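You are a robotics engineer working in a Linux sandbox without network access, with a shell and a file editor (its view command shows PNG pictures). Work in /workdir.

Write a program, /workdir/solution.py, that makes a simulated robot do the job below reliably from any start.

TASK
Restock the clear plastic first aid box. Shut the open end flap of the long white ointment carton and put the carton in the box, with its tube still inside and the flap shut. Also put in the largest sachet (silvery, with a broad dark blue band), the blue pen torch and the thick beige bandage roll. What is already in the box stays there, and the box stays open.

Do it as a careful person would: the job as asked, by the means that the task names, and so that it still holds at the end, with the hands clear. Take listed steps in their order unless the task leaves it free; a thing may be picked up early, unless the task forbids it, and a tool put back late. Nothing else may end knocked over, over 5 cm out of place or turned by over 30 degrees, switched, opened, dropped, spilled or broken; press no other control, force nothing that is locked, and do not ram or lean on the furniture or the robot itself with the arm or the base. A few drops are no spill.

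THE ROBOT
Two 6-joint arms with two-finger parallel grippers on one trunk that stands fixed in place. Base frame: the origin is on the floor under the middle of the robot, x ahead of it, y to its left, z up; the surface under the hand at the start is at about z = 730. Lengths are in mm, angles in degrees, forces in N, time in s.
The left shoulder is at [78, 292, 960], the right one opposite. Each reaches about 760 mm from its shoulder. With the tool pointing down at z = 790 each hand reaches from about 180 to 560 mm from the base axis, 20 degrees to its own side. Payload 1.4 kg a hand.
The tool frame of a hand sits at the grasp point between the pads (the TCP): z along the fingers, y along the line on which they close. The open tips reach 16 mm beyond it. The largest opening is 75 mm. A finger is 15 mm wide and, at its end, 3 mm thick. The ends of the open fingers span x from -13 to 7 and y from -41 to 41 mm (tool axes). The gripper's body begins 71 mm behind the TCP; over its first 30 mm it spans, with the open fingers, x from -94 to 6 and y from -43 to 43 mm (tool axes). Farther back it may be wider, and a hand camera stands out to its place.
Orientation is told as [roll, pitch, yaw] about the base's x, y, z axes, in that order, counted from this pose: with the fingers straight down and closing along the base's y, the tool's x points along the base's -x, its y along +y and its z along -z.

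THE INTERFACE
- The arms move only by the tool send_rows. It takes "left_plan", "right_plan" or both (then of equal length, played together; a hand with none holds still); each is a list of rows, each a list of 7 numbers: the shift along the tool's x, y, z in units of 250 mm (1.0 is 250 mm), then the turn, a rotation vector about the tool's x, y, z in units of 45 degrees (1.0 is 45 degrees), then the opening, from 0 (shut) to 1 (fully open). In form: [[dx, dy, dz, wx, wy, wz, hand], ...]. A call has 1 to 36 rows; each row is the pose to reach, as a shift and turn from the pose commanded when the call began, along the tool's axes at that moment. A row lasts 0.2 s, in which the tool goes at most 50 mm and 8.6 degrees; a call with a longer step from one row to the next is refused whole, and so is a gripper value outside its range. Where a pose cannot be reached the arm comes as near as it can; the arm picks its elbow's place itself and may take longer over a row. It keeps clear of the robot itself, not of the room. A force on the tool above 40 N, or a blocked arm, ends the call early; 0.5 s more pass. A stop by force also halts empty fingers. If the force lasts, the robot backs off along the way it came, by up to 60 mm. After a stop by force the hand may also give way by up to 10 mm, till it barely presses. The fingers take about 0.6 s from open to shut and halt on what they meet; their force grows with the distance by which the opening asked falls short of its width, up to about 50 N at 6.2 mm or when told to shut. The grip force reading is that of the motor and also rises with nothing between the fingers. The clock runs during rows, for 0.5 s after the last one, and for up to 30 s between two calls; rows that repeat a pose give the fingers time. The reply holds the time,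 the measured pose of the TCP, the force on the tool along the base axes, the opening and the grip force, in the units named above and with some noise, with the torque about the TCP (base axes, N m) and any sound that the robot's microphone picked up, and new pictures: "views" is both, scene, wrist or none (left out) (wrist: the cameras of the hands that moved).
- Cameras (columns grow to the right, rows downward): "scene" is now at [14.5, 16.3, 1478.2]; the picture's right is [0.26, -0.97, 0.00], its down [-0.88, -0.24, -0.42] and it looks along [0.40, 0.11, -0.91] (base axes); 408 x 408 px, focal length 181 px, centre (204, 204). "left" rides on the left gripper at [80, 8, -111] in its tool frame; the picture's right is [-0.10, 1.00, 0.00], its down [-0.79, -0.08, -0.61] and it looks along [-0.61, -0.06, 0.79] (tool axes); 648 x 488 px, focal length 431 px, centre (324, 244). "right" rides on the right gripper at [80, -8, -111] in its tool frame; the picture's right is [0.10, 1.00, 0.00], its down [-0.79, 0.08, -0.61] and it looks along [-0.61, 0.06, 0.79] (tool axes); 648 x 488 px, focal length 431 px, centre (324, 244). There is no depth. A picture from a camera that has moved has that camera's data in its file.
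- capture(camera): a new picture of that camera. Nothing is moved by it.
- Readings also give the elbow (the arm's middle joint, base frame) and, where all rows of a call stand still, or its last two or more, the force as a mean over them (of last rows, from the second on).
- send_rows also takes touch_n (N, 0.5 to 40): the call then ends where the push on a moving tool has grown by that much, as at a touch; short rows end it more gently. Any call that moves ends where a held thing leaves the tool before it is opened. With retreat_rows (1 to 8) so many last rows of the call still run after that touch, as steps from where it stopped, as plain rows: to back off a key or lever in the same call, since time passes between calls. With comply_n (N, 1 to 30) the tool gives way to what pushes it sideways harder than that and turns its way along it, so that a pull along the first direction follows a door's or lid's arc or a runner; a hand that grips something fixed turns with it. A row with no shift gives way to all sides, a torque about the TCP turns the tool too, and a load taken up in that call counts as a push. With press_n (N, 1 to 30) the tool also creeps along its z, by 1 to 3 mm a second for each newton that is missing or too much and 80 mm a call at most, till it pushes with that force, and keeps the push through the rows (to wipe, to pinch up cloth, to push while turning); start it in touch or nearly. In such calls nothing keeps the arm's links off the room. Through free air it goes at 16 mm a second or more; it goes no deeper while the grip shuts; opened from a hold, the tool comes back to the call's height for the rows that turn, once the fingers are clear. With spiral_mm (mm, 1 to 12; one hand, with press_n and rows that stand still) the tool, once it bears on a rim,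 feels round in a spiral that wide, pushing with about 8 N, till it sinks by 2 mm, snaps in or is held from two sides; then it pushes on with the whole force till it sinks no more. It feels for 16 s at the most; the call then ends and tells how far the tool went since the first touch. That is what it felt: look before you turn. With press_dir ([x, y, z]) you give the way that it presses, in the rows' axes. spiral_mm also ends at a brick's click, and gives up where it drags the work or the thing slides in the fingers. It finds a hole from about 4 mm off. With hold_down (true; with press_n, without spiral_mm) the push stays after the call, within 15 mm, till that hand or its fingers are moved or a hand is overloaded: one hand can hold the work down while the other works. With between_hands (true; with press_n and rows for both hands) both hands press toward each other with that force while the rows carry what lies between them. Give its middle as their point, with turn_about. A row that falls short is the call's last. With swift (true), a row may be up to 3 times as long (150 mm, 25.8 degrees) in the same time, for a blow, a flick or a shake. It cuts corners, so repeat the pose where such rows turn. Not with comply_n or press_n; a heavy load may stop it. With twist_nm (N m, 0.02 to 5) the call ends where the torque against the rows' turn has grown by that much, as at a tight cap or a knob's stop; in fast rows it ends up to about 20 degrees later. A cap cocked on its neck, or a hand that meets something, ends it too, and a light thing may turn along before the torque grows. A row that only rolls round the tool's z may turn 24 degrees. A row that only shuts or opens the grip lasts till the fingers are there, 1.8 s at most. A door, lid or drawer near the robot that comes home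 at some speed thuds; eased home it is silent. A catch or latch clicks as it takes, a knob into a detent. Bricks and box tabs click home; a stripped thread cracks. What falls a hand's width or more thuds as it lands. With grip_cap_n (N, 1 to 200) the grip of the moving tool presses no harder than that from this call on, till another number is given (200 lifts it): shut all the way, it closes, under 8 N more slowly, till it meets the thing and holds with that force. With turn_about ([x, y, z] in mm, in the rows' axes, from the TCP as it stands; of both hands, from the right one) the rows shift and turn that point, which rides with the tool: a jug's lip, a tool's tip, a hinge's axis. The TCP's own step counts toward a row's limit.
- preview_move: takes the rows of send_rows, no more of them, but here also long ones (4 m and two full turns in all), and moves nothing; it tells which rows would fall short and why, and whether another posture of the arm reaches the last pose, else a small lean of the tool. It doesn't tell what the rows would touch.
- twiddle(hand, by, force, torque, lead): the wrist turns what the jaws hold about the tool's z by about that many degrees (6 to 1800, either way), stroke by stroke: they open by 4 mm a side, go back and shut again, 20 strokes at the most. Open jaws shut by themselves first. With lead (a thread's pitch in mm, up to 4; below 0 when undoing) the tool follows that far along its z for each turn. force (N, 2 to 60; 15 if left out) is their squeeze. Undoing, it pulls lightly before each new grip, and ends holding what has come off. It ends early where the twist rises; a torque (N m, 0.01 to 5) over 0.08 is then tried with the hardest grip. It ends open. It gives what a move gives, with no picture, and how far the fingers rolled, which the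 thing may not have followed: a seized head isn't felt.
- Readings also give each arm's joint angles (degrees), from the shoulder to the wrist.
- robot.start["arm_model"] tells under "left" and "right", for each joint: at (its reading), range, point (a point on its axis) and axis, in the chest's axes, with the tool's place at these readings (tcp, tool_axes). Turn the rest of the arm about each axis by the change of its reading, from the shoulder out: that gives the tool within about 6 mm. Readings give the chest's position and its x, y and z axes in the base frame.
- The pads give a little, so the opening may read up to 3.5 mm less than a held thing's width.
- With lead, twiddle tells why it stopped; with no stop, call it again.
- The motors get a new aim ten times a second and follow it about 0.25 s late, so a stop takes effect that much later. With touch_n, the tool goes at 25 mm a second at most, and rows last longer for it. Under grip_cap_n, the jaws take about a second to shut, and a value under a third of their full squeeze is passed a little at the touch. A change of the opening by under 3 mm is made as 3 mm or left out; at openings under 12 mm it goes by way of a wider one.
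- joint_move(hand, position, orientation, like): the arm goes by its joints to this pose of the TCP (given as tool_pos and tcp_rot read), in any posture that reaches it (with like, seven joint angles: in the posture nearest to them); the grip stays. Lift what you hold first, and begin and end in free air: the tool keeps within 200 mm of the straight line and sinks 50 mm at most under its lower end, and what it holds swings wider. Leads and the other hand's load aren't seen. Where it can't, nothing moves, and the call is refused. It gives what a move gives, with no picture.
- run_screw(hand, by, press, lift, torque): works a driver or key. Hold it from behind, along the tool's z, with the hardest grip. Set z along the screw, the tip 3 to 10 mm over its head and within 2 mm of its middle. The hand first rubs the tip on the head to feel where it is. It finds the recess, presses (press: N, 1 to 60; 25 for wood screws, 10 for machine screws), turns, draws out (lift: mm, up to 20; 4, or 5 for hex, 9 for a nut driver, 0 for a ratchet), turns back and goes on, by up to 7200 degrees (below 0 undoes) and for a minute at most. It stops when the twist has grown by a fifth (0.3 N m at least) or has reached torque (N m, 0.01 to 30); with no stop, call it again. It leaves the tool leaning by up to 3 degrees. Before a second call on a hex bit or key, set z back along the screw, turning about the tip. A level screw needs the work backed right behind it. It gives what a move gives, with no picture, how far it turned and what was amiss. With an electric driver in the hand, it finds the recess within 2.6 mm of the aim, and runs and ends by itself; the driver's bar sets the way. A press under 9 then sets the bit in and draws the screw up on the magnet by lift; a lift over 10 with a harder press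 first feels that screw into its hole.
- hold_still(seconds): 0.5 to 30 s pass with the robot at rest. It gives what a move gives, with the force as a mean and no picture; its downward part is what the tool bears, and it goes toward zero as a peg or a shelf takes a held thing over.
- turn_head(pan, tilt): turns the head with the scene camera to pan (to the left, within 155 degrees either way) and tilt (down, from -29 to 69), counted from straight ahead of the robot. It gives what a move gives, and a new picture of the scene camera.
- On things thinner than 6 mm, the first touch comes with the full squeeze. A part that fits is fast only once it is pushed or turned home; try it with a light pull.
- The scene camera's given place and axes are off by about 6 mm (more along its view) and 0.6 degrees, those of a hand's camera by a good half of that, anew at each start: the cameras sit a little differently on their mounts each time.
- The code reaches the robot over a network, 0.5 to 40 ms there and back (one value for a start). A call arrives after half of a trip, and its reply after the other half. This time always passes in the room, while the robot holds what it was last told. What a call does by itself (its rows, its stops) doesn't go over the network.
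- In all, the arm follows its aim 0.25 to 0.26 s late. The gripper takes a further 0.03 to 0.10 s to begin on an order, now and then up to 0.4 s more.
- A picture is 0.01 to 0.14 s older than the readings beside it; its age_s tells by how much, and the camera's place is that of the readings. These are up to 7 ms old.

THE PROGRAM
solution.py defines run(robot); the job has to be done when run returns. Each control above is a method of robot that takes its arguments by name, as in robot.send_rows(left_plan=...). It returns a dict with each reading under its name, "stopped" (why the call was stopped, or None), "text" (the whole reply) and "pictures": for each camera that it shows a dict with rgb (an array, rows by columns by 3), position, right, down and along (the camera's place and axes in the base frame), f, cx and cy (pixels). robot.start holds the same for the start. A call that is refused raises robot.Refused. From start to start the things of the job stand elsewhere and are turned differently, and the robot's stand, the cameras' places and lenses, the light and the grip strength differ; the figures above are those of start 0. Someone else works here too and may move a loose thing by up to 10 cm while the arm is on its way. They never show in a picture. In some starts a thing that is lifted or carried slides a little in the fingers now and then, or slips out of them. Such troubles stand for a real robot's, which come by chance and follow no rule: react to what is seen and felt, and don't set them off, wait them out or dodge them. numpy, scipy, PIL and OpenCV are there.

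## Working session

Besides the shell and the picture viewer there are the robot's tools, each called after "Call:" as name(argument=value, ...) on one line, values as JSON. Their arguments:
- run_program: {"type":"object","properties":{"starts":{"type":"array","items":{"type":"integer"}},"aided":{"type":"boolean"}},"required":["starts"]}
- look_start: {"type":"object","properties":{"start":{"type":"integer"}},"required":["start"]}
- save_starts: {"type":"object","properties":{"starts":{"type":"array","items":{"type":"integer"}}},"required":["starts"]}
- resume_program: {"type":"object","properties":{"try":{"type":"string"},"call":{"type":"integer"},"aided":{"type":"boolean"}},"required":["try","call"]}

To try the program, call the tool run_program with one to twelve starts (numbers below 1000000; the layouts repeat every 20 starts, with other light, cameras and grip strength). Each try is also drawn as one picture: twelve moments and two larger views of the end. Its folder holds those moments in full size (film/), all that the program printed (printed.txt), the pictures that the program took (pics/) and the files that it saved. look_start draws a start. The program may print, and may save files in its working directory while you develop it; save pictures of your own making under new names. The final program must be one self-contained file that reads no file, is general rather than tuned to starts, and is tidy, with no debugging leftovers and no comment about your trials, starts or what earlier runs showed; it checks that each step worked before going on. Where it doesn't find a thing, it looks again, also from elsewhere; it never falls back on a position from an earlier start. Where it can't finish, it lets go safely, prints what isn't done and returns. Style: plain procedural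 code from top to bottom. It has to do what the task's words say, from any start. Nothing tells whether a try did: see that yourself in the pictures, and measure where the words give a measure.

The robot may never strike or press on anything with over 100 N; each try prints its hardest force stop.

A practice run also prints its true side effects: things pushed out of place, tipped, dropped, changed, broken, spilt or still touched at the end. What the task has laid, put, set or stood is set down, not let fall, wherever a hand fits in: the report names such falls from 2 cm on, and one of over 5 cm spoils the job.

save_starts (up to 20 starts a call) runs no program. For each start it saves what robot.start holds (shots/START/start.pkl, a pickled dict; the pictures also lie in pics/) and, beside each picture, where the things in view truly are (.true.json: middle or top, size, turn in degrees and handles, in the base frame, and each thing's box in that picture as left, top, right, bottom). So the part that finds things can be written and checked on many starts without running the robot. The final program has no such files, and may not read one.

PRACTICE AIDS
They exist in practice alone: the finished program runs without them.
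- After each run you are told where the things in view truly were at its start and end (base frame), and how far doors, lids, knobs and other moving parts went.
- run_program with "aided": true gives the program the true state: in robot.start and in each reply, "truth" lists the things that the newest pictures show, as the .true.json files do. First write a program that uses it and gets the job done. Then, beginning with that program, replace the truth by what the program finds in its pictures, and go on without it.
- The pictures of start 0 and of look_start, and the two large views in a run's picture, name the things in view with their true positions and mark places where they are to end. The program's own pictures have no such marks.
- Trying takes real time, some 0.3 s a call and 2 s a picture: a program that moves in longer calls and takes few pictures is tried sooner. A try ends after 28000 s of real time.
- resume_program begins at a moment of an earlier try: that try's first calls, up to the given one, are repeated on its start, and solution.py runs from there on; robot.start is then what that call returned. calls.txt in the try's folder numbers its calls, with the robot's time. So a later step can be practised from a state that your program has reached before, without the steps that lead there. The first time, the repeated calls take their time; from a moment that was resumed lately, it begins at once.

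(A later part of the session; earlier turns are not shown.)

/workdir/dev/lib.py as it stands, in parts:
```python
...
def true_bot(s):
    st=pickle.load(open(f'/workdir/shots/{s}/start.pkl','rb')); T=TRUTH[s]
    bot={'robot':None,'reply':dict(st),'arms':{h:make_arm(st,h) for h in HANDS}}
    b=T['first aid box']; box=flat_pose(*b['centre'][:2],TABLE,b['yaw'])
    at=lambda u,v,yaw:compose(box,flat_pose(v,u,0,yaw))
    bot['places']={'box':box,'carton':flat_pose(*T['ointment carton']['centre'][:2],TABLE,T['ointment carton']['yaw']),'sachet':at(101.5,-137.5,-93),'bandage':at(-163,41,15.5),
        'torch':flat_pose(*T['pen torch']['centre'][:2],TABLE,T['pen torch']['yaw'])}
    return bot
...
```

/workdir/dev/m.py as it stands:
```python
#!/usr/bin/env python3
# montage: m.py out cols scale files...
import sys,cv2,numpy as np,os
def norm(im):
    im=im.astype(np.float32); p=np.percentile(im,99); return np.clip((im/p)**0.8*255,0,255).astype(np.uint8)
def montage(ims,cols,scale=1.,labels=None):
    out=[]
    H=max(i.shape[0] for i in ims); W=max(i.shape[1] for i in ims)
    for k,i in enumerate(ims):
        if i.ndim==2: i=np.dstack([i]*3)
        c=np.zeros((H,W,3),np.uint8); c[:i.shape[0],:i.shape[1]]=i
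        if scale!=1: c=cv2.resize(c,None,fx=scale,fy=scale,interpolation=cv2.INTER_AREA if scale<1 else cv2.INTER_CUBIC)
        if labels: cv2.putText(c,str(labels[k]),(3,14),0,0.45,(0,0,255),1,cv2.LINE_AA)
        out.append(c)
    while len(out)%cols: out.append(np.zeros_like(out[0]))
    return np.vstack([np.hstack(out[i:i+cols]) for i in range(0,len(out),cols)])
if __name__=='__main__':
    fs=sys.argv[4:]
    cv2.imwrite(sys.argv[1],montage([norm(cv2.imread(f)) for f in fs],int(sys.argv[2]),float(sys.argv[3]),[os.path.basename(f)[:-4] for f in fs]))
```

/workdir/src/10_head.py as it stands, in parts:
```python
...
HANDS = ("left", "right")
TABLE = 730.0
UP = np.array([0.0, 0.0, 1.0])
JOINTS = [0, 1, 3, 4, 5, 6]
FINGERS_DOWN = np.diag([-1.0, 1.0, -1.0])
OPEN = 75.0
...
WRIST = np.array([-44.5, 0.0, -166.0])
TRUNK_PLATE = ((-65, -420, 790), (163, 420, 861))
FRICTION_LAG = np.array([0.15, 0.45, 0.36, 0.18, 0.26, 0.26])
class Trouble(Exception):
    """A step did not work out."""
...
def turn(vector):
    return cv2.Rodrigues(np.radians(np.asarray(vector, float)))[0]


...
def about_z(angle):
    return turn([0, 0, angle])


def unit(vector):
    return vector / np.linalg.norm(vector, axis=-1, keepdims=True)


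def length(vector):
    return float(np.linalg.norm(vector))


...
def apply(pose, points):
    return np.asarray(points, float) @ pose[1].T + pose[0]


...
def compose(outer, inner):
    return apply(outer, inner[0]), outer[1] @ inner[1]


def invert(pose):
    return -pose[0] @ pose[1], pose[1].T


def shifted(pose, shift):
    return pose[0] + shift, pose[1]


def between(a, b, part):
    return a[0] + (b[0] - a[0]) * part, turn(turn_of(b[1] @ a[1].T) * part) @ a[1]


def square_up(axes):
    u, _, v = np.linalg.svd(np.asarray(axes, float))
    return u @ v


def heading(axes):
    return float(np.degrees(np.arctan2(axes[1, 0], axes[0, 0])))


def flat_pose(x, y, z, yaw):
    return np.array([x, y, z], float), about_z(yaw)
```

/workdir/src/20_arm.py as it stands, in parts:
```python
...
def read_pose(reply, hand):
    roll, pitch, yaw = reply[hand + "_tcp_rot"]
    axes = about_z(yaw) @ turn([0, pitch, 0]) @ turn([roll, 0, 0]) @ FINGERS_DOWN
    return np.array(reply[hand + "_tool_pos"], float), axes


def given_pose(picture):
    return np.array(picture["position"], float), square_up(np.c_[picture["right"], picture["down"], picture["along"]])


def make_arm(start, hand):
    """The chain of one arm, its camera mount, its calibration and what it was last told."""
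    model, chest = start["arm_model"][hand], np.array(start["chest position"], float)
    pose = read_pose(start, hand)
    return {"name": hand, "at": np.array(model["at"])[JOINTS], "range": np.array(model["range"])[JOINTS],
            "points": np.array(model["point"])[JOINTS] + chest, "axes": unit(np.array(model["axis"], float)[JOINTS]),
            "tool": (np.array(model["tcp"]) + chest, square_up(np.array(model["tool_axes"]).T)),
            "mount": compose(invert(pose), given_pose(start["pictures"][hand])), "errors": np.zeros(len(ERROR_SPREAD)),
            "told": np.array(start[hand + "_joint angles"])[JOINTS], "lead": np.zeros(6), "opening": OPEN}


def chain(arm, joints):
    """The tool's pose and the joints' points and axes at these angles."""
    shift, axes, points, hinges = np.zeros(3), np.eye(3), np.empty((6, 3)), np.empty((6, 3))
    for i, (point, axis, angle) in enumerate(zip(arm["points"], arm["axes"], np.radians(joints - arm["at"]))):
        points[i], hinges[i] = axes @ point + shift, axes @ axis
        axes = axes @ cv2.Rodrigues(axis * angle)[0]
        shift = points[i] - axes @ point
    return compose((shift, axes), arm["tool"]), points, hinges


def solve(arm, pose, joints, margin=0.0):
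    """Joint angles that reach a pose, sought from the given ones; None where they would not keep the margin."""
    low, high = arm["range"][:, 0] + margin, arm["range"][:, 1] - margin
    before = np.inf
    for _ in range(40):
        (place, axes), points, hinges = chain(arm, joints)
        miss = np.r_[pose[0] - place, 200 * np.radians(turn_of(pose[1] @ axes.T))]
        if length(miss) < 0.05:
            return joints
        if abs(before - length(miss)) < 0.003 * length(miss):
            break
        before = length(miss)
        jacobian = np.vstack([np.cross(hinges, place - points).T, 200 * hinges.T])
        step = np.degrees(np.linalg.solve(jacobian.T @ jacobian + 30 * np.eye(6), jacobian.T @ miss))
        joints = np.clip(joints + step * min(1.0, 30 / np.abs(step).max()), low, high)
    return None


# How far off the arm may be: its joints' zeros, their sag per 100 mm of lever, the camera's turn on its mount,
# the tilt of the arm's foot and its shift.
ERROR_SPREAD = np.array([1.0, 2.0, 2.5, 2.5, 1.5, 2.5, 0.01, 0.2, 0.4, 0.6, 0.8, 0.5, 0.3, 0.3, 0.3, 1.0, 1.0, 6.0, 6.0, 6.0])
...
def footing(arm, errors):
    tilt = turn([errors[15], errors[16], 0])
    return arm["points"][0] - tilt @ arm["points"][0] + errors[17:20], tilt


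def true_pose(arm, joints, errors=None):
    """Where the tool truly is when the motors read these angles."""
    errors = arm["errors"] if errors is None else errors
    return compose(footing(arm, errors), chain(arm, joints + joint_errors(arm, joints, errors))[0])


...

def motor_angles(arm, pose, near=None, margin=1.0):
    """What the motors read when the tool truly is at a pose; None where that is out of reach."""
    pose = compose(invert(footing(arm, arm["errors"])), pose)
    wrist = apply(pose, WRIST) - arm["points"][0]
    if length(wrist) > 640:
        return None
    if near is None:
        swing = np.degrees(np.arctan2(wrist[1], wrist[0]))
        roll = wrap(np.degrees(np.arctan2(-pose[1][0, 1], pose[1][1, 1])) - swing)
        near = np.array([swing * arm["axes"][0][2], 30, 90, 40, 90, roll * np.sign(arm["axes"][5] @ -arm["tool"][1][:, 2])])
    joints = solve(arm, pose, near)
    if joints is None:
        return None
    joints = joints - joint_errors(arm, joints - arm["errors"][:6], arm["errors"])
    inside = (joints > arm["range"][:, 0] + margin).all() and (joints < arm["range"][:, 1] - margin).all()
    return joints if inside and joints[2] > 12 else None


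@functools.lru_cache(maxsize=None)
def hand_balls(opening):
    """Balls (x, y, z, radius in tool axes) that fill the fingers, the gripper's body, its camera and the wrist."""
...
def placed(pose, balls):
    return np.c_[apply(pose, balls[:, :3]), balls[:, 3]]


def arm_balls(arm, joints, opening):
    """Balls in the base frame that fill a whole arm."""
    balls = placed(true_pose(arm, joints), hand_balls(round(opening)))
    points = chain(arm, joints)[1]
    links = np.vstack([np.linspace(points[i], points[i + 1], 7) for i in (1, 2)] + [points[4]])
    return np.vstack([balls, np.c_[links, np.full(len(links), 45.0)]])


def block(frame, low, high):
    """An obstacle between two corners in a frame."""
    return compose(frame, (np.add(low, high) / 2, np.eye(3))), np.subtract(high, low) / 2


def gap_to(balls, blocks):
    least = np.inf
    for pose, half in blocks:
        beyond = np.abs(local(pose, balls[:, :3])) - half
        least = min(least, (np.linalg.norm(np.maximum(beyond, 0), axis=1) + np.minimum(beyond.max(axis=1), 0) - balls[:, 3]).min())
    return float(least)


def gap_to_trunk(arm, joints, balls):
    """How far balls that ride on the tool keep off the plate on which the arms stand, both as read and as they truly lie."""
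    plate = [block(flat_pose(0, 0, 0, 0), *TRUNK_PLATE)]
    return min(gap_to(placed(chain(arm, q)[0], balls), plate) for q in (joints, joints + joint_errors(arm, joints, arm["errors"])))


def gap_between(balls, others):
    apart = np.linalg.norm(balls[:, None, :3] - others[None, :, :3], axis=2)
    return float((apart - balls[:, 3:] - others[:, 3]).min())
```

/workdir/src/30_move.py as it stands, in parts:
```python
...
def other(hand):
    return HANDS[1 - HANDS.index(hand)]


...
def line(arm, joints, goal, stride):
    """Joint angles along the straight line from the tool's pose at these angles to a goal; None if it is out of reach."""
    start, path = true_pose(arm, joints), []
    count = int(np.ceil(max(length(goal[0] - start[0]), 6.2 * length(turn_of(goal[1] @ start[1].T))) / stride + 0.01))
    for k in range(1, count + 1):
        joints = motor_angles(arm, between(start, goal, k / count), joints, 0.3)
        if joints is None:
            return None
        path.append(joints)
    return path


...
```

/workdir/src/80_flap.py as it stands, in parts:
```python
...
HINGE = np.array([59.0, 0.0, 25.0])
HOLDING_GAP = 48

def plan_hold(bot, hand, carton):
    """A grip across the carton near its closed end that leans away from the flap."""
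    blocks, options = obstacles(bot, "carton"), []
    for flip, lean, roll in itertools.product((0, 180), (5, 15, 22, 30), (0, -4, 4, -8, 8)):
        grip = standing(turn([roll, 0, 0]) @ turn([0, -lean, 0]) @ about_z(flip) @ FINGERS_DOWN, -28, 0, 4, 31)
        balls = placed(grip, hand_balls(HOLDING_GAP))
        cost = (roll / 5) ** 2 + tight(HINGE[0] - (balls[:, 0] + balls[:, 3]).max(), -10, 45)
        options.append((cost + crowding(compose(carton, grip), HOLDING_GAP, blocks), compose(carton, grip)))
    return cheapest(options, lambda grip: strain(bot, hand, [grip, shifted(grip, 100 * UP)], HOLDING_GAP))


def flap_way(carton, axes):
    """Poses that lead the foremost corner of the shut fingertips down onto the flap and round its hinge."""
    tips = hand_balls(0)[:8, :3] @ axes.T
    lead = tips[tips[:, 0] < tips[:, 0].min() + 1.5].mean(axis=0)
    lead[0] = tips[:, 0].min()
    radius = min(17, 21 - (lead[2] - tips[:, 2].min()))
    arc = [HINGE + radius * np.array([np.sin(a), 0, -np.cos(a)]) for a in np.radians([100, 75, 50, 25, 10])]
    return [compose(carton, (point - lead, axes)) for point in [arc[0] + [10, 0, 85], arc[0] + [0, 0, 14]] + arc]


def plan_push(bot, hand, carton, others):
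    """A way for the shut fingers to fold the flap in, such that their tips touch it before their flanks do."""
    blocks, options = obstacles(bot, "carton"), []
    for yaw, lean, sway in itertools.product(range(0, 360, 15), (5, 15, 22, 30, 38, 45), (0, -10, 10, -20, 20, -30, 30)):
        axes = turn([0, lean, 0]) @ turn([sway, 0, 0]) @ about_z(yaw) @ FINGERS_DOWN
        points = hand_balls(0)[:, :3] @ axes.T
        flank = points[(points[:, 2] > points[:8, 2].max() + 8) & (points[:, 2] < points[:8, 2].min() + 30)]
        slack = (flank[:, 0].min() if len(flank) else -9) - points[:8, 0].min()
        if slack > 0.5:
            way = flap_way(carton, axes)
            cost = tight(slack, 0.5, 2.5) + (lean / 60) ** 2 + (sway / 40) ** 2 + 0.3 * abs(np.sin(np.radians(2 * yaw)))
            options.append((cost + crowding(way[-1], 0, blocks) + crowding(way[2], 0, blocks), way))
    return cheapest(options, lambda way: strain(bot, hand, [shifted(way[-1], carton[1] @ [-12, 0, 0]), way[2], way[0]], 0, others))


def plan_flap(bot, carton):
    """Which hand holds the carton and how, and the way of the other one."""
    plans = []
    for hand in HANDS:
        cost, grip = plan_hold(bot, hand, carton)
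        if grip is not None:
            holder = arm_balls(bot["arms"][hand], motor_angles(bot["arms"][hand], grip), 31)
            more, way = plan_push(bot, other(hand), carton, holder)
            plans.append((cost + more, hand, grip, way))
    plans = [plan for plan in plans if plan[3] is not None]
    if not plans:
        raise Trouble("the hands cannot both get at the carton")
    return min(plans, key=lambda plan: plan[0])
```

Call:
resume_program(try="008_start0", call=52)

```text
start 0: the program ran to its end; ended at 98 s after 16 calls; force stops 0; side effects: none; picture: runs/014_start0/film.png
truly, at the start (base frame, mm): carton flap middle [283.0, 47.0, 758.0], turned to 100.0 degrees (shut 0.0, open 150.0); ointment carton middle [334.0, 96.0, 742.0], turned -136.0 degrees; first aid box middle [492.0, 18.0, 770.0], turned -44.0 degrees; rehydration salts sachet middle [469.0, 187.0, 732.0]; pen torch middle [257.0, -93.0, 738.0], turned -53.0 degrees; crepe bandage middle [409.0, -129.0, 750.0]; torch key middle [271.0, -112.0, 748.0], slid to -0.0 (shut 0.0, open 2.0); surgical tape roll middle [402.0, -6.0, 757.0], turned 45.0 degrees; blister pack middle [198.0, -226.0, 732.0], turned -45.0 degrees; bottle cap middle [432.0, -15.0, 750.0], turned 46.0 degrees; antiseptic bottle middle [460.0, -43.0, 750.0], turned 46.0 degrees; gauze bandage middle [467.0, 51.0, 751.0]; gauze swab middle [480.0, 18.0, 757.0], its own corners [[437.0, -2.0, 769.0], [500.0, -26.0, 751.0], [525.0, 37.0, 750.0], [463.0, 62.0, 771.0]], 100% lying open; clear plastic bag middle [502.0, 35.0, 761.0]; first aid lid middle [492.0, 18.0, 736.0], turned 136.0 degrees; cotton wool roll middle [547.0, 71.0, 753.0]
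truly, at the end (base frame, mm): carton flap middle [283.0, 47.0, 758.0], turned to 100.0 degrees (shut 0.0, open 150.0); ointment carton middle [334.0, 96.0, 742.0], turned -136.0 degrees; first aid box middle [492.0, 18.0, 770.0], turned -44.0 degrees; rehydration salts sachet middle [473.0, 189.0, 736.0]; pen torch middle [257.0, -93.0, 738.0], turned -53.0 degrees; crepe bandage middle [409.0, -129.0, 750.0]; gauze bandage middle [467.0, 51.0, 751.0]; cotton wool roll middle [547.0, 71.0, 753.0]; clear plastic bag middle [502.0, 35.0, 761.0]; gauze swab middle [480.0, 18.0, 757.0], its own corners [[437.0, -2.0, 769.0], [500.0, -26.0, 751.0], [525.0, 37.0, 750.0], [463.0, 62.0, 771.0]], 100% lying open; first aid lid middle [492.0, 18.0, 736.0], turned 136.0 degrees; surgical tape roll middle [402.0, -6.0, 757.0], turned 45.0 degrees; bottle cap middle [432.0, -15.0, 750.0], turned 46.0 degrees; antiseptic bottle middle [460.0, -43.0, 750.0], turned 46.0 degrees; wipe sachet middle [637.0, 9.0, 732.0]; Wednesday lid middle [180.0, -420.0, 754.0], turned to -0.0 degrees (shut 0.0, open 125.0)
truly, parts that move: carton flap turns from 0 (shut) to 150 (open) degrees: 100 at the start, 100 to 100 on the way, 100 at the end; torch key slides from 0 (shut) to 2 (open) mm: -0 at the start, -0 to -0 on the way, -0 at the end; Wednesday lid turns from 0 (shut) to 125 (open) degrees: -0 at the start, -0 to -0 on the way, -0 at the end; Thursday lid turns from 0 (shut) to 125 (open) degrees: -0 at the start, -0 to -0 on the way, -0 at the end; Friday lid turns from 0 (shut) to 125 (open) degrees: -0 at the start, -0 to -0 on the way, -0 at the end; Saturday lid turns from 0 (shut) to 125 (open) degrees: -0 at the start, -0 to -0 on the way, -0 at the end; Sunday lid turns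 from 0 (shut) to 125 (open) degrees: -0 at the start, -0 to -0 on the way, -0 at the end
0.7569345809980883
over [-1.1  0.1 30.4] F [-0.4  0.1  1.6] w 44.0 g 0.0  
down [-0.2  0.1 15.9] F [ 0.1 -0.3  5.5] w 44.0 g 0.1  
w25 [ 0.3 -0.8 16.5] F [ 0.2 -0.7  4. ] w 23.0 g 0.2  
w0 [ 0.2  1.9 16.6] F [-0.2 -0.2  4. ] w 5.6 g 7.5  
up [ 1.1 -3.2 54.4] F [ 0.1  0.  -2.6] w 5.6 g 7.3  
up [ -0.5  -0.5 136.3] F [-0.3 -1.2 -2.4] w 5.6 g 7.1
```

```bash
cd /workdir && python3 dev/m.py dev/a.png 3 0.7 runs/014_start0/pics/*.png
```

```text
(no output)
```

View /workdir/dev/a.png

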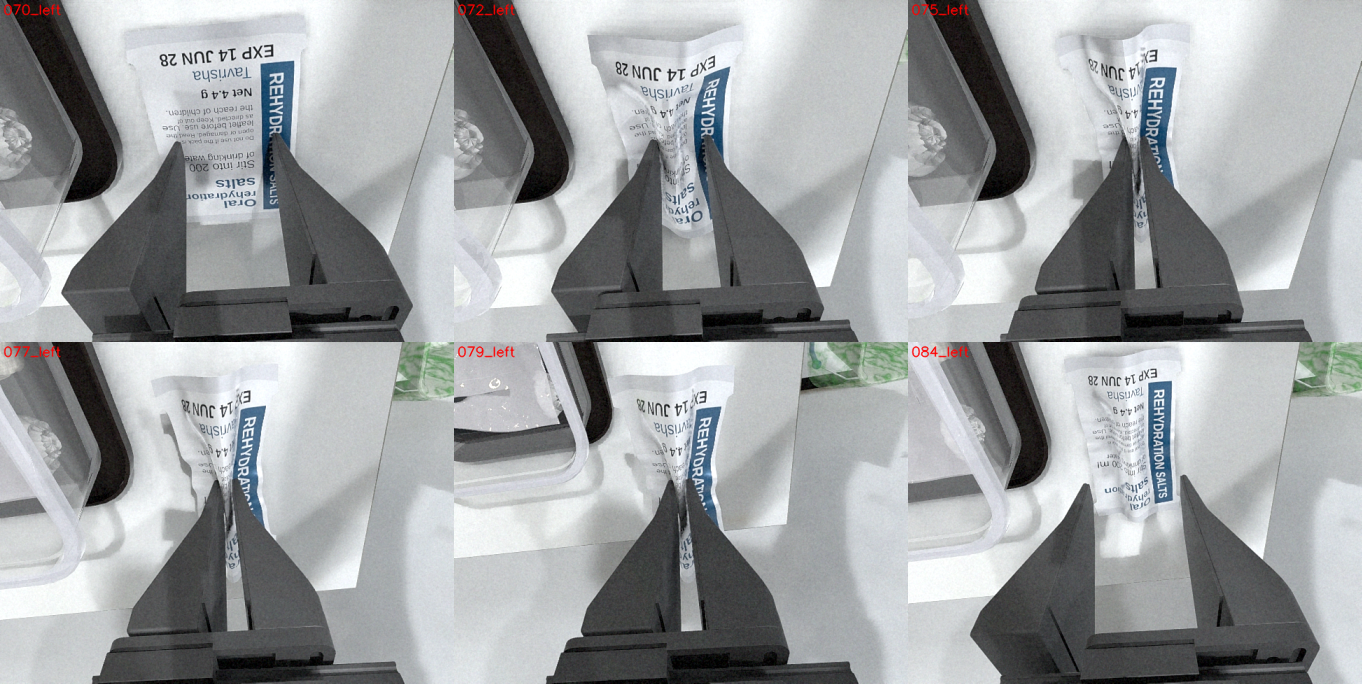

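```bash
cd /workdir && python3 - <<'E'
s=open('src/20_arm.py').read()
a=s.index('def solve('); b=s.index('# How far off the arm may be')
s=s[:a]+'''def bare_angles(arm, pose):
    """Swing, lift, bend, pitch, sway and roll of an ideal arm at one pose or many; not a number where out of reach."""
    points, (place, axes) = arm["points"], pose
    upper, fore = length(points[2] - points[1]), length(points[3] - points[2])
    wrist = place + axes @ WRIST - points[0]
    swing = np.arctan2(wrist[..., 1], wrist[..., 0])
    outward = np.cos(swing)[..., None] * axes[..., 0, :] + np.sin(swing)[..., None] * axes[..., 1, :]
    sideways = np.cos(swing) * axes[..., 1, 2] - np.sin(swing) * axes[..., 0, 2]
    pitch = np.arctan2(outward[..., 2], axes[..., 2, 2]) % (2 * np.pi)
    out = np.hypot(wrist[..., 0], wrist[..., 1]) - length((points[1] - points[0])[:2]) - WRIST_LINK * np.sin(pitch)
    up = wrist[..., 2] - (points[1] - points[0])[2] - WRIST_LINK * np.cos(pitch)
    cosine = (out ** 2 + up ** 2 - upper ** 2 - fore ** 2) / (2 * upper * fore)
    bend = np.arccos(np.where(np.abs(cosine) < 1, cosine, np.nan))
    lift = np.arctan2(out, up) - np.arctan2(fore * np.sin(bend), upper + fore * np.cos(bend))
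    hinge = np.sin(pitch)[..., None] * axes[..., 2, :] - np.cos(pitch)[..., None] * outward
    roll = np.arctan2(hinge[..., 1], -hinge[..., 0])
    return np.degrees(np.stack([swing, lift, bend, pitch - lift - bend, np.arcsin(sideways), roll], axis=-1))


def rough_angles(arm, pose):
    """About what the motors read when the tool truly is at one pose or many."""
    foot = invert(footing(arm, arm["errors"]))
    return arm["at"] + arm["sense"] * (bare_angles(arm, compose(foot, pose)) - arm["bare"]) - arm["errors"][:6]


'''+s[b:]
a=s.index('def motor_angles('); b=s.index('@functools')
s=s[:a]+'''def slack(arm, joints):
    """How many degrees the joints keep from their ends; not a number where they are out of reach."""
    return np.minimum(joints - arm["range"][:, 0], arm["range"][:, 1] - joints).min(axis=-1)


def motor_angles(arm, pose, margin=1.0):
    """What the motors read when the tool truly is at a pose; None where that is out of reach."""
    joints = wanted = rough_angles(arm, pose)
    for _ in range(2):
        if not slack(arm, joints) > -5:
            return None
        joints = joints + wanted - rough_angles(arm, true_pose(arm, joints))
    return joints if slack(arm, joints) > margin else None


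'''+s[b:]
a=s.index('def make_arm('); b=s.index('def chain(')
s=s[:a]+'''def make_arm(start, hand):
    """The chain of one arm, its camera mount, its calibration and what it was last told."""
    model, chest = start["arm_model"][hand], np.array(start["chest position"], float)
    arm = {"name": hand, "at": np.array(model["at"])[JOINTS], "range": np.array(model["range"])[JOINTS],
           "points": np.array(model["point"])[JOINTS] + chest, "axes": unit(np.array(model["axis"], float)[JOINTS]),
           "tool": (np.array(model["tcp"]) + chest, square_up(np.array(model["tool_axes"]).T)),
           "mount": compose(invert(read_pose(start, hand)), given_pose(start["pictures"][hand])),
           "errors": np.zeros(len(ERROR_SPREAD)), "told": np.array(start[hand + "_joint angles"])[JOINTS],
           "lead": np.zeros(6), "opening": OPEN}
    arm["bare"] = bare_angles(arm, arm["tool"])
    arm["sense"] = np.sign(bare_angles(arm, chain(arm, arm["at"] + 1)[0]) - arm["bare"])
    return arm


'''+s[b:]
open('src/20_arm.py','w').write(s)
s=open('src/10_head.py').read()
s=s.replace('TRUNK_PLATE =','WRIST_LINK = 73.8\nTRUNK_PLATE =')
open('src/10_head.py','w').write(s)
s=open('src/30_move.py').read()
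s=s.replace('motor_angles(arm, between(start, goal, k / count), joints, 0.3)','motor_angles(arm, between(start, goal, k / count), 0.3)')
open('src/30_move.py','w').write(s)
E
cat > dev/t26.py <<'E'
exec(open('dev/lib.py').read())
rng=np.random.default_rng(0)
for s in(0,2,7):
  st=pickle.load(open(f'shots/{s}/start.pkl','rb'))
  for h in HANDS:
    arm=make_arm(st,h); arm['errors']=rng.normal(size=20)*ERROR_SPREAD; e=[];r=[];t0=time.time();miss=0
    for k in range(300):
        q=rng.uniform([-60,-20,25,-20,50,-110],[70,70,140,85,130,110]); p=true_pose(arm,q)
        if p[1][2,2]>-.5: continue
        j=motor_angles(arm,p)
        if j is None: miss+=1; continue
        e.append(length(true_pose(arm,j)[0]-p[0])); r.append(np.abs(rough_angles(arm,p)-q).max())
    print(h,arm['sense'],len(e),miss,np.percentile(e,[50,99]).round(3).tolist(),np.percentile(r,[50,95,100]),(time.time()-t0)/300)
print(arm['range'])
E
python3 dev/t26.py
```

```text
left [-1.  1.  1.  1.  1. -1.] 174 0 [0.001, 0.002] [0.8 1.1 2.4] 0.0006363789240519205
right [ 1.  1.  1.  1. -1.  1.] 166 0 [0.009, 0.033] [1.1 1.5 1.9] 0.0005605141321818034
left [-1.  1.  1.  1.  1. -1.] 181 0 [0.001, 0.003] [0.6 0.9 1.1] 0.0005934699376424153
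right [ 1.  1.  1.  1. -1.  1.] 171 0 [0.001, 0.004] [0.7 1.1 1.8] 0.0005663204193115235
left [-1.  1.  1.  1.  1. -1.] 172 0 [0.0, 0.004] [1.1 1.7 2.1] 0.0005682468414306641
right [ 1.  1.  1.  1. -1.  1.] 190 0 [0.017, 0.047] [1.5 2.1 2.4] 0.000614938735961914
[[-148.  173.]
 [ -88.  118.]
 [   2.  175.]
 [ -88.   88.]
 [   2.  178.]
 [-118.  118.]]
```

```bash
cd /workdir && cat > src/70_plan.py <<'E'
# ---------------------------------------------------------------- choosing poses

# size: length, width and height. gap: the opening on the way in. low: the fingertips' height when they shut. force: the grip.
# held: the openings that show it is held. rolls, yaws: how the grip may be turned on it. leeway: its pitch and roll at release.
# spot: where in the box it goes best.
THINGS = {
    "carton": {"size": (118, 31, 25), "gap": 50, "low": 4, "force": 10, "held": (22, 35), "rolls": (0, -6, 6), "yaws": (0,),
               "leeway": (10, 12), "spot": (-15, 12)},
    "sachet": {"size": (110, 62, 5), "gap": 42, "low": -5, "force": 7, "held": (1.5, 16), "rolls": (0,), "yaws": (0, -25, 25),
               "leeway": (20, 30), "spot": (30, 25)},
    "torch": {"size": (123, 19, 16), "gap": 42, "low": 1.5, "force": 12, "held": (11, 23), "rolls": (0, -8, 8), "yaws": (0,),
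              "leeway": (12, 25), "spot": (-42, 15)},
    "bandage": {"size": (77, 42, 42), "gap": 56, "low": 3, "force": 8, "held": (18, 48), "rolls": (0, -12, 12, -20, 20, -28, 28), "yaws": (0,),
                "leeway": (18, 40), "spot": (32, 10)},
}
RIM = 77.0
BED = 22.0
TAPE_ROLL = ((-72, -100, 0), (-24, -66, 50))


def tight(gap, needed, ample):
    """The cost of a gap: none where it is ample, 1 where it is just enough, endless below that."""
    return np.where(gap >= needed, (np.maximum(ample - gap, 0) / (ample - needed)) ** 2, np.inf)


def cheapest(costs, judge, limit=50.0):
    """The number of the option that costs least once it is judged in full, and that cost; None where none will do."""
    best = None
    for k in np.argsort(costs):
        if costs[k] >= limit:
            break
        cost = costs[k] + judge(k)
        if cost < limit:
            best, limit = k, cost
    return best, np.inf if best is None else limit


def stacked(poses):
    return np.array([pose[0] for pose in poses]), np.array([pose[1] for pose in poses])


def stretch(arm, pose):
    """The cost of one pose or many in the joints: near their ends, or with the elbow almost straight."""
    joints = rough_angles(arm, pose)
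    return tight(slack(arm, joints), 3, 9) + tight(joints[..., 2], 24, 50)


def strain(bot, hand, poses, opening, others=None):
    """How hard it is for an arm to pass through these poses: in its joints, and near the trunk or the other arm."""
    arm, worst = bot["arms"][hand], 0.0
    for pose in poses:
        joints = motor_angles(arm, pose)
        if joints is None:
            return np.inf
        cost = stretch(arm, pose) + tight(gap_to_trunk(arm, joints, hand_balls(round(opening))), 4, 16)
        if others is not None:
            cost += tight(gap_between(arm_balls(arm, joints, opening), others), 12, 40)
        worst = max(worst, cost)
    return worst


def box_blocks(box):
    """The box's four walls with the lid under them."""
    return [block(box, (-85, -124, 0), (85, 124, 13))] + [
        block(compose(box, flat_pose(0, 0, 0, yaw)), (inner, -span, 0), (inner + 9, span, RIM))
        for yaw, inner, span in ((0, 73, 121), (180, 73, 121), (90, 112, 82), (270, 112, 82))]


def block_of(bot, kind):
    long, wide, high = THINGS[kind]["size"]
    return block(bot["places"][kind], (-long / 2, -wide / 2, 0), (long / 2, wide / 2, high))


def obstacles(bot, but):
    """The box and the other things that are still on the table."""
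    return box_blocks(bot["places"]["box"]) + [block_of(bot, kind) for kind in bot["places"] if kind not in bot["stowed"] + [but, "box"]]


def thing_balls(kind):
    long, wide, high = THINGS[kind]["size"]
    return np.array([(x, side * (wide - high) / 2, high / 2, high / 2) for x in np.linspace(high - long, long - high, 7) / 2 for side in (-1, 1)])


def standing(axes, middle, low, opening):
    """The pose with these axes that has a point between its fingers and its lowest fingertip at a height."""
    depth = (middle[2] + (hand_balls(round(opening))[:8, :3] @ axes[2]).min() - low) / axes[2, 2]
    return middle - axes @ [0, 0, depth], axes


def way_out(pose, height):
    """From a pose, first along the pads and then straight up, till the TCP is at a height."""
    backed = shifted(pose, 35 * unit(UP - pose[1][:, 1] * pose[1][2, 1]))
    return [pose, backed, shifted(backed, max(height - backed[0][2], 0) * UP)]


def crowding(pose, opening, blocks):
    """How near a hand comes to the table, fingers aside, and to the obstacles, at a pose and on its way out of it."""
    balls, way = hand_balls(round(opening)), way_out(pose, pose[0][2] + 70)
    bulk = placed(pose, balls[balls[:, 2] < -30])
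    cost = tight((bulk[:, 2] - bulk[:, 3]).min() - TABLE, 14, 40)
    return cost + tight(gap_to(np.vstack([placed(step, balls) for step in way + [between(*way[:2], 0.5)]]), blocks), 2, 12)


def carrying_height(kind, grasp, axes):
    """The TCP's height at which a thing, held with this grasp, is well above the box's rim."""
    balls = placed(compose((np.zeros(3), axes), grasp), thing_balls(kind))
    return TABLE + RIM + 32 - min((balls[:, 2] - balls[:, 3]).min(), -18)


@functools.lru_cache(maxsize=None)
def berths(kind):
    """Poses that a thing may have in the box, in the box's frame, and what each costs."""
    thing, poses, costs = THINGS[kind], [], []
    balls, spots = thing_balls(kind), np.array(list(itertools.product(range(-48, 49, 8), range(-80, 81, 10))), float)
    for yaw, pitch, roll in itertools.product(range(0, 360, 30), (0, -0.5, 0.5, -1, 1), (0, -0.5, 0.5, -1, 1)):
        axes = about_z(yaw) @ turn([0, pitch * thing["leeway"][0], 0]) @ turn([roll * thing["leeway"][1], 0, 0])
        turned = balls[:, :3] @ axes.T
        turned[:, :2] -= turned[:, :2].mean(axis=0)
        places = np.c_[spots - (balls[:, :3] @ axes.T)[:, :2].mean(axis=0), np.full(len(spots), BED - (turned[:, 2] - balls[:, 3]).min())]
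        plan = spots[:, None] + turned[:, :2]
        walls = ([70, 109] - np.abs(plan) - balls[:, 3:]).min(axis=(1, 2))
        tape = np.linalg.norm(plan - np.clip(plan, TAPE_ROLL[0][:2], TAPE_ROLL[1][:2]), axis=2) - balls[:, 3]
        cost = (tight(walls, 3, 12) + tight(tape.min(axis=1), 0, 10) + (((spots - thing["spot"]) / 40) ** 2).sum(axis=1)
                + pitch ** 2 + 0.5 * roll ** 2 + 0.7 * abs(np.cos(np.radians(yaw))))
        poses += [(place, axes) for place in places[np.isfinite(cost)]]
        costs += list(cost[np.isfinite(cost)])
    return stacked(poses), np.array(costs)


def plan_put(bot, hand, kind, grasp, limit=50.0):
    """Where in the box a hand best lets go of a thing that it holds with a grasp: the hand's pose and the cost."""
    box, ((places, axes), costs) = bot["places"]["box"], berths(kind)
    to_hand, opening = invert(grasp), THINGS[kind]["gap"] - 8
    places, axes = apply(box, places + axes @ to_hand[0]), box[1] @ axes @ to_hand[1]
    blocks = box_blocks(box) + [block(box, *TAPE_ROLL)]
    solid = [block_of(bot, other_kind) for other_kind in bot["stowed"] if other_kind != "sachet"]

    def judge(k):
        pose = (places[k], axes[k])
        cost = crowding(pose, opening, blocks)
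        if cost < np.inf:
            cost += strain(bot, hand, way_out(pose, carrying_height(kind, grasp, axes[k]))[::2], opening)
        return cost + (kind != "sachet") * min(max(-gap_to(placed(compose(pose, grasp), thing_balls(kind)), solid) / 5, 0), 3)

    k, cost = cheapest(costs + 0.5 * stretch(bot["arms"][hand], (places, axes)), judge, limit)
    return None if k is None else (places[k], axes[k]), cost


def grips_on(bot, hand, kind, place):
    """The poses in which a hand can take a thing at a place, with their costs."""
    thing, blocks, grips, costs = THINGS[kind], obstacles(bot, kind), [], []
    for yaw, flip, pitch, roll in itertools.product(thing["yaws"], (0, 180), (0, -12, 12, -22, 22, -32, 32), thing["rolls"]):
        axes = about_z(yaw) @ turn([roll, 0, 0]) @ turn([0, pitch, 0]) @ about_z(flip) @ FINGERS_DOWN
        grip = compose(place, standing(axes, np.array([0, 0, thing["size"][2] / 2]), thing["low"], thing["gap"]))
        cost = strain(bot, hand, way_out(grip, TABLE + RIM + 50), thing["gap"])
        if cost < np.inf:
            cost += crowding(grip, thing["gap"], blocks) + (pitch / 35) ** 2 + (roll / (1 + max(thing["rolls"]))) ** 2 + (yaw / 25) ** 2
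        grips.append(grip)
        costs.append(cost)
    return grips, costs


def plan_take(bot, kind, place):
    """The hand and the grip with which a thing at a place best gets into the box, and the cost; no hand where none can."""
    best = (None, None, 50.0)
    for hand in sorted(HANDS, key=lambda one: length(bot["arms"][one]["points"][0] - bot["places"]["box"][0])):
        grips, costs = grips_on(bot, hand, kind, place)
        for k in np.argsort(costs):
            if costs[k] < best[2]:
                cost = costs[k] + plan_put(bot, hand, kind, compose(invert(grips[k]), place), best[2] - costs[k])[1]
                best = (hand, grips[k], cost) if cost < best[2] else best
    return best


E
python3 - <<'E'
s=open('/workdir/src/80_flap.py').read()
a=s.index('def plan_hold'); b=s.index('def flap_way')
s=s[:a]+'''def plan_hold(bot, hand, carton):
    """A grip across the carton near its closed end that leans away from the flap, and its cost."""
    blocks, grips, costs = obstacles(bot, "carton"), [], []
    for flip, lean, roll in itertools.product((0, 180), (5, 15, 22, 30), (0, -4, 4, -8, 8)):
        grip = standing(turn([roll, 0, 0]) @ turn([0, -lean, 0]) @ about_z(flip) @ FINGERS_DOWN, np.array([-30, 0, 12.5]), 4, 31)
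        balls = placed(grip, hand_balls(HOLDING_GAP))
        grips.append(compose(carton, grip))
        costs.append((roll / 5) ** 2 + tight(HINGE[0] - (balls[:, 0] + balls[:, 3]).max(), -10, 45) + crowding(grips[-1], HOLDING_GAP, blocks))
    k, cost = cheapest(costs, lambda k: strain(bot, hand, way_out(grips[k], TABLE + RIM + 50), HOLDING_GAP))
    return None if k is None else grips[k], cost


'''+s[b:]
a=s.index('def plan_push')
s=s[:a]+'''def plan_push(bot, hand, carton, others):
    """A way for the shut fingers to fold the flap in, such that their tips touch it before their flanks do, and its cost."""
    blocks, ways, costs = obstacles(bot, "carton"), [], []
    for yaw, lean, sway in itertools.product(range(0, 360, 15), (5, 15, 22, 30, 38, 45), (0, -10, 10, -20, 20, -30, 30)):
        axes = turn([0, lean, 0]) @ turn([sway, 0, 0]) @ about_z(yaw) @ FINGERS_DOWN
        points = hand_balls(0)[:, :3] @ axes.T
        flank = points[(points[:, 2] > points[:8, 2].max() + 8) & (points[:, 2] < points[:8, 2].min() + 30)]
        behind = (flank[:, 0].min() if len(flank) else -9) - points[:8, 0].min()
        ways.append(flap_way(carton, axes))
        costs.append(tight(behind, 0.5, 2.5) + (lean / 60) ** 2 + (sway / 40) ** 2 + 0.3 * abs(np.sin(np.radians(2 * yaw))))

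    def judge(k):
        cost = strain(bot, hand, [shifted(ways[k][-1], carton[1] @ [-12, 0, 0]), ways[k][2], ways[k][0]], 0, others)
        return cost if cost == np.inf else cost + crowding(ways[k][-1], 0, blocks) + crowding(ways[k][2], 0, blocks)

    k, cost = cheapest(costs, judge)
    return None if k is None else ways[k], cost


def plan_flap(bot, carton):
    """Which hand holds the carton and how, and the way of the other one."""
    plans = []
    for hand in HANDS:
        grip, cost = plan_hold(bot, hand, carton)
        if grip is not None:
            holder = arm_balls(bot["arms"][hand], motor_angles(bot["arms"][hand], grip), 31)
            way, more = plan_push(bot, other(hand), carton, holder)
            plans += [(cost + more, hand, grip, way)] if way else []
    if not plans:
        raise Trouble("the hands cannot both get at the carton")
    return min(plans, key=lambda plan: plan[0])[1:]


'''
open('/workdir/src/80_flap.py','w').write(s)
E
sed -i "s/'arms':{h:make_arm(st,h) for h in HANDS}}/'arms':{h:make_arm(st,h) for h in HANDS},'stowed':[]}/" dev/lib.py
cat > dev/t27.py <<'E'
exec(open('dev/lib.py').read())
def ang(place,pose):
    z=place[1].T@pose[1]; return 'x%+.0f p%+.0f r%+.0f'%(np.sign(z[0,0]),np.degrees(np.arctan2(z[0,2],-z[2,2])),np.degrees(np.arcsin(z[2,1])))
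for s in [0,1,2,3,4,5,6,7,8,12,14,15,16,18,19]:
    bot=true_bot(s); box=bot['places']['box']; print(s,box[0][:2],'torch',bot['places']['torch'][0][:2],round(heading(bot['places']['torch'][1])))
    for k in THINGS:
        t0=time.time(); P=bot['places'][k]; h,g,c=plan_take(bot,k,P)
        if h is None: print('   ',k,'NONE %.1fs'%(time.time()-t0)); del bot['places'][k]; continue
        gr=compose(invert(g),P); p,c2=plan_put(bot,h,k,gr); T=compose(p,gr); L=compose(invert(box),T)
        print('   ',k[:6].ljust(6),h[0],'%.1f+%.1f'%(c-c2,c2),ang(P,g),'|',L[0][:2].round(),round(heading(L[1])),'tilt',round(np.degrees(np.arccos(L[1][2,2].clip(-1,1)))),'%.0fs'%(time.time()-t0))
        bot['places'][k]=T; bot['stowed'].append(k)
E
python3 dev/t27.py
```

```text
0 [492.  18.] torch [257. -93.] -53
    carton l 0.0+0.0 x+1 p+0 r+0 | [-16.  10.] 90 tilt 0 0s
    sachet l 0.1+0.4 x+1 p+0 r+0 | [25. 30.] 90 tilt 18 0s
    torch  r 0.4+0.6 x+1 p-22 r+0 | [-42.  10.] -90 tilt 13 5s
    bandag r 0.9+0.4 x-1 p+23 r+20 | [31.  0.] 90 tilt 20 1s
1 [436. 311.] torch [271. -16.] -18
    carton l 0.0+0.0 x-1 p+0 r+0 | [-16.  10.] 90 tilt 0 0s
    sachet l 0.1+0.3 x-1 p+0 r+0 | [24. 20.] 90 tilt 10 0s
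    torch  l 0.1+0.9 x-1 p-12 r+0 | [-42.  19.] -90 tilt 14 1s
    bandag l 0.9+0.0 x-1 p+23 r+20 | [32. 10.] -90 tilt 0 0s
2 [386. 361.] torch [214.  31.] -87
    carton l 0.8+0.0 x+1 p-0 r+6 | [-16.  10.] -90 tilt 0 0s
    sachet l 0.1+0.3 x+1 p+0 r+0 | [24. 20.] 90 tilt 10 0s
    torch  l 0.8+0.6 x-1 p-0 r-8 | [-42.  10.] -90 tilt 12 1s
    bandag l 0.7+0.0 x-1 p+13 r+20 | [32. 10.] -90 tilt 0 0s
3 [563. -53.] torch [ 211. -190.] 18
    carton r 0.4+0.3 x+1 p-22 r+0 | [-16.  11.] -90 tilt 5 1s
    sachet l 0.2+0.6 x-1 p+0 r+0 | [25. 20.] -90 tilt 30 0s
    torch  l 1.5+3.0 x-1 p-12 r-8 | [11.  1.] 90 tilt 26 5s
    bandag r 0.9+1.2 x-1 p+23 r+20 | [53. -0.] 90 tilt 40 3s
4 [528.  53.] torch [303. -38.] -93
    carton l 0.1+0.0 x+1 p+12 r-0 | [-16.  10.] 90 tilt 0 0s
    sachet l 0.1+0.4 x+1 p+0 r+0 | [25. 20.] 90 tilt 18 0s
    torch  r 0.8+1.0 x+1 p-32 r+0 | [-42.  10.] -90 tilt 13 11s
    bandag l 1.3+0.2 x-1 p+33 r+12 | [31. 10.] 90 tilt 20 0s
5 [528. -17.] torch [266. -24.] 145
    carton r 0.4+0.1 x+1 p-22 r+0 | [-16.  10.] -90 tilt 0 1s
    sachet l 0.1+0.5 x+1 p+0 r+0 | [17. 20.] 90 tilt 18 0s
    torch  r 0.4+0.8 x-1 p+22 r+0 | [-42.  11.] 90 tilt 14 1s
    bandag r 0.9+0.5 x-1 p+23 r+20 | [45. 10.] 90 tilt 40 0s
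6 [536. 211.] torch [ 397. -135.] -20
    carton l 0.0+0.0 x-1 p+0 r+0 | [-16.  10.] 90 tilt 0 0s
    sachet l 0.1+0.4 x-1 p+0 r+0 | [16. 30.] 90 tilt 10 1s
    torch  l 1.2+0.8 x-1 p+22 r-8 | [-40.  21.] -90 tilt 6 4s
    bandag r 1.5+3.0 x-1 p+34 r+20 | [ 37. -15.] 90 tilt 43 1s
7 [492.  18.] torch [292. -89.] -161
    carton l 0.0+0.0 x+1 p+0 r+0 | [-16.  10.] 90 tilt 0 0s
    sachet l 0.1+0.4 x+1 p+0 r+0 | [25. 20.] 90 tilt 18 0s
    torch  l 0.8+1.3 x-1 p-0 r+8 | [-42.  10.] -90 tilt 13 11s
    bandag r 0.9+0.4 x-1 p+23 r+20 | [31.  0.] 90 tilt 20 0s
8 [536. 211.] torch [ 362. -110.] -82
    carton l 0.0+0.0 x-1 p+0 r+0 | [-16.  10.] 90 tilt 0 0s
    sachet l 0.1+0.4 x-1 p+0 r+0 | [16. 30.] 90 tilt 10 1s
    torch  l 0.9+0.8 x-1 p+12 r+8 | [-40.  19.] 90 tilt 6 6s
    bandag r 1.5+3.0 x-1 p+34 r+20 | [ 37. -15.] 90 tilt 43 1s
12 [536. 211.] torch [ 367. -190.] -70
    carton l 0.0+0.0 x-1 p+0 r+0 | [-16.  10.] 90 tilt 0 0s
    sachet l 0.1+0.4 x-1 p+0 r+0 | [16. 30.] 90 tilt 10 1s
    torch  l 0.8+1.4 x-1 p+32 r+0 | [-42.  10.] -90 tilt 13 3s
    bandag r 1.5+3.0 x-1 p+34 r+20 | [ 37. -15.] 90 tilt 43 2s
14 [492.  18.] torch [ 324. -104.] 58
    carton l 0.0+0.0 x+1 p+0 r+0 | [-16.  10.] 90 tilt 0 0s
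    sachet l 0.1+0.4 x+1 p+0 r+0 | [25. 30.] 90 tilt 18 0s
    torch  r 0.4+0.6 x-1 p+22 r+0 | [-42.  10.] 90 tilt 13 9s
    bandag r 0.9+0.4 x-1 p+23 r+20 | [31.  0.] 90 tilt 20 1s
15 [492. -53.] torch [ 233. -119.] -1
    carton r 0.1+0.0 x+1 p-12 r+0 | [-16.  10.] -90 tilt 0 0s
    sachet l 0.1+0.5 x-1 p+0 r+0 | [17. 30.] -90 tilt 18 0s
    torch  l 1.0+2.3 x-1 p-12 r+0 | [10. 20.] -90 tilt 12 6s
    bandag r 0.7+1.2 x-1 p+13 r+20 | [53. 10.] 90 tilt 40 3s
16 [436. 311.] torch [293. -53.] 175
    carton l 0.0+0.0 x-1 p+0 r+0 | [-16.  10.] 90 tilt 0 0s
    sachet l 0.1+0.3 x-1 p+0 r+0 | [24. 20.] 90 tilt 10 0s
    torch  l 0.0+0.6 x+1 p+0 r+0 | [-42.  20.] 90 tilt 13 1s
    bandag l 0.9+0.0 x-1 p+23 r+20 | [32. 10.] -90 tilt 0 0s
18 [536. 211.] torch [ 321. -148.] -77
    carton l 0.0+0.0 x-1 p+0 r+0 | [-16.  10.] 90 tilt 0 0s
    sachet l 0.1+0.4 x-1 p+0 r+0 | [25. 20.] 90 tilt 18 1s
    torch  l 1.0+0.9 x-1 p+12 r+8 | [-40.  19.] 90 tilt 6 6s
    bandag r 1.5+3.0 x-1 p+34 r+20 | [ 37. -15.] 90 tilt 43 1s
19 [528. -88.] torch [ 281. -238.] -89
    carton r 0.1+0.2 x+1 p-12 r+0 | [-15.  10.] -90 tilt 6 0s
    sachet l 0.1+0.6 x-1 p+0 r+0 | [25. 30.] -90 tilt 30 0s
    torch  r 0.4+0.5 x+1 p-22 r+0 | [-42.  10.] -90 tilt 13 3s
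    bandag r 0.7+0.5 x-1 p+13 r+20 | [45. 10.] 90 tilt 40 0s
```

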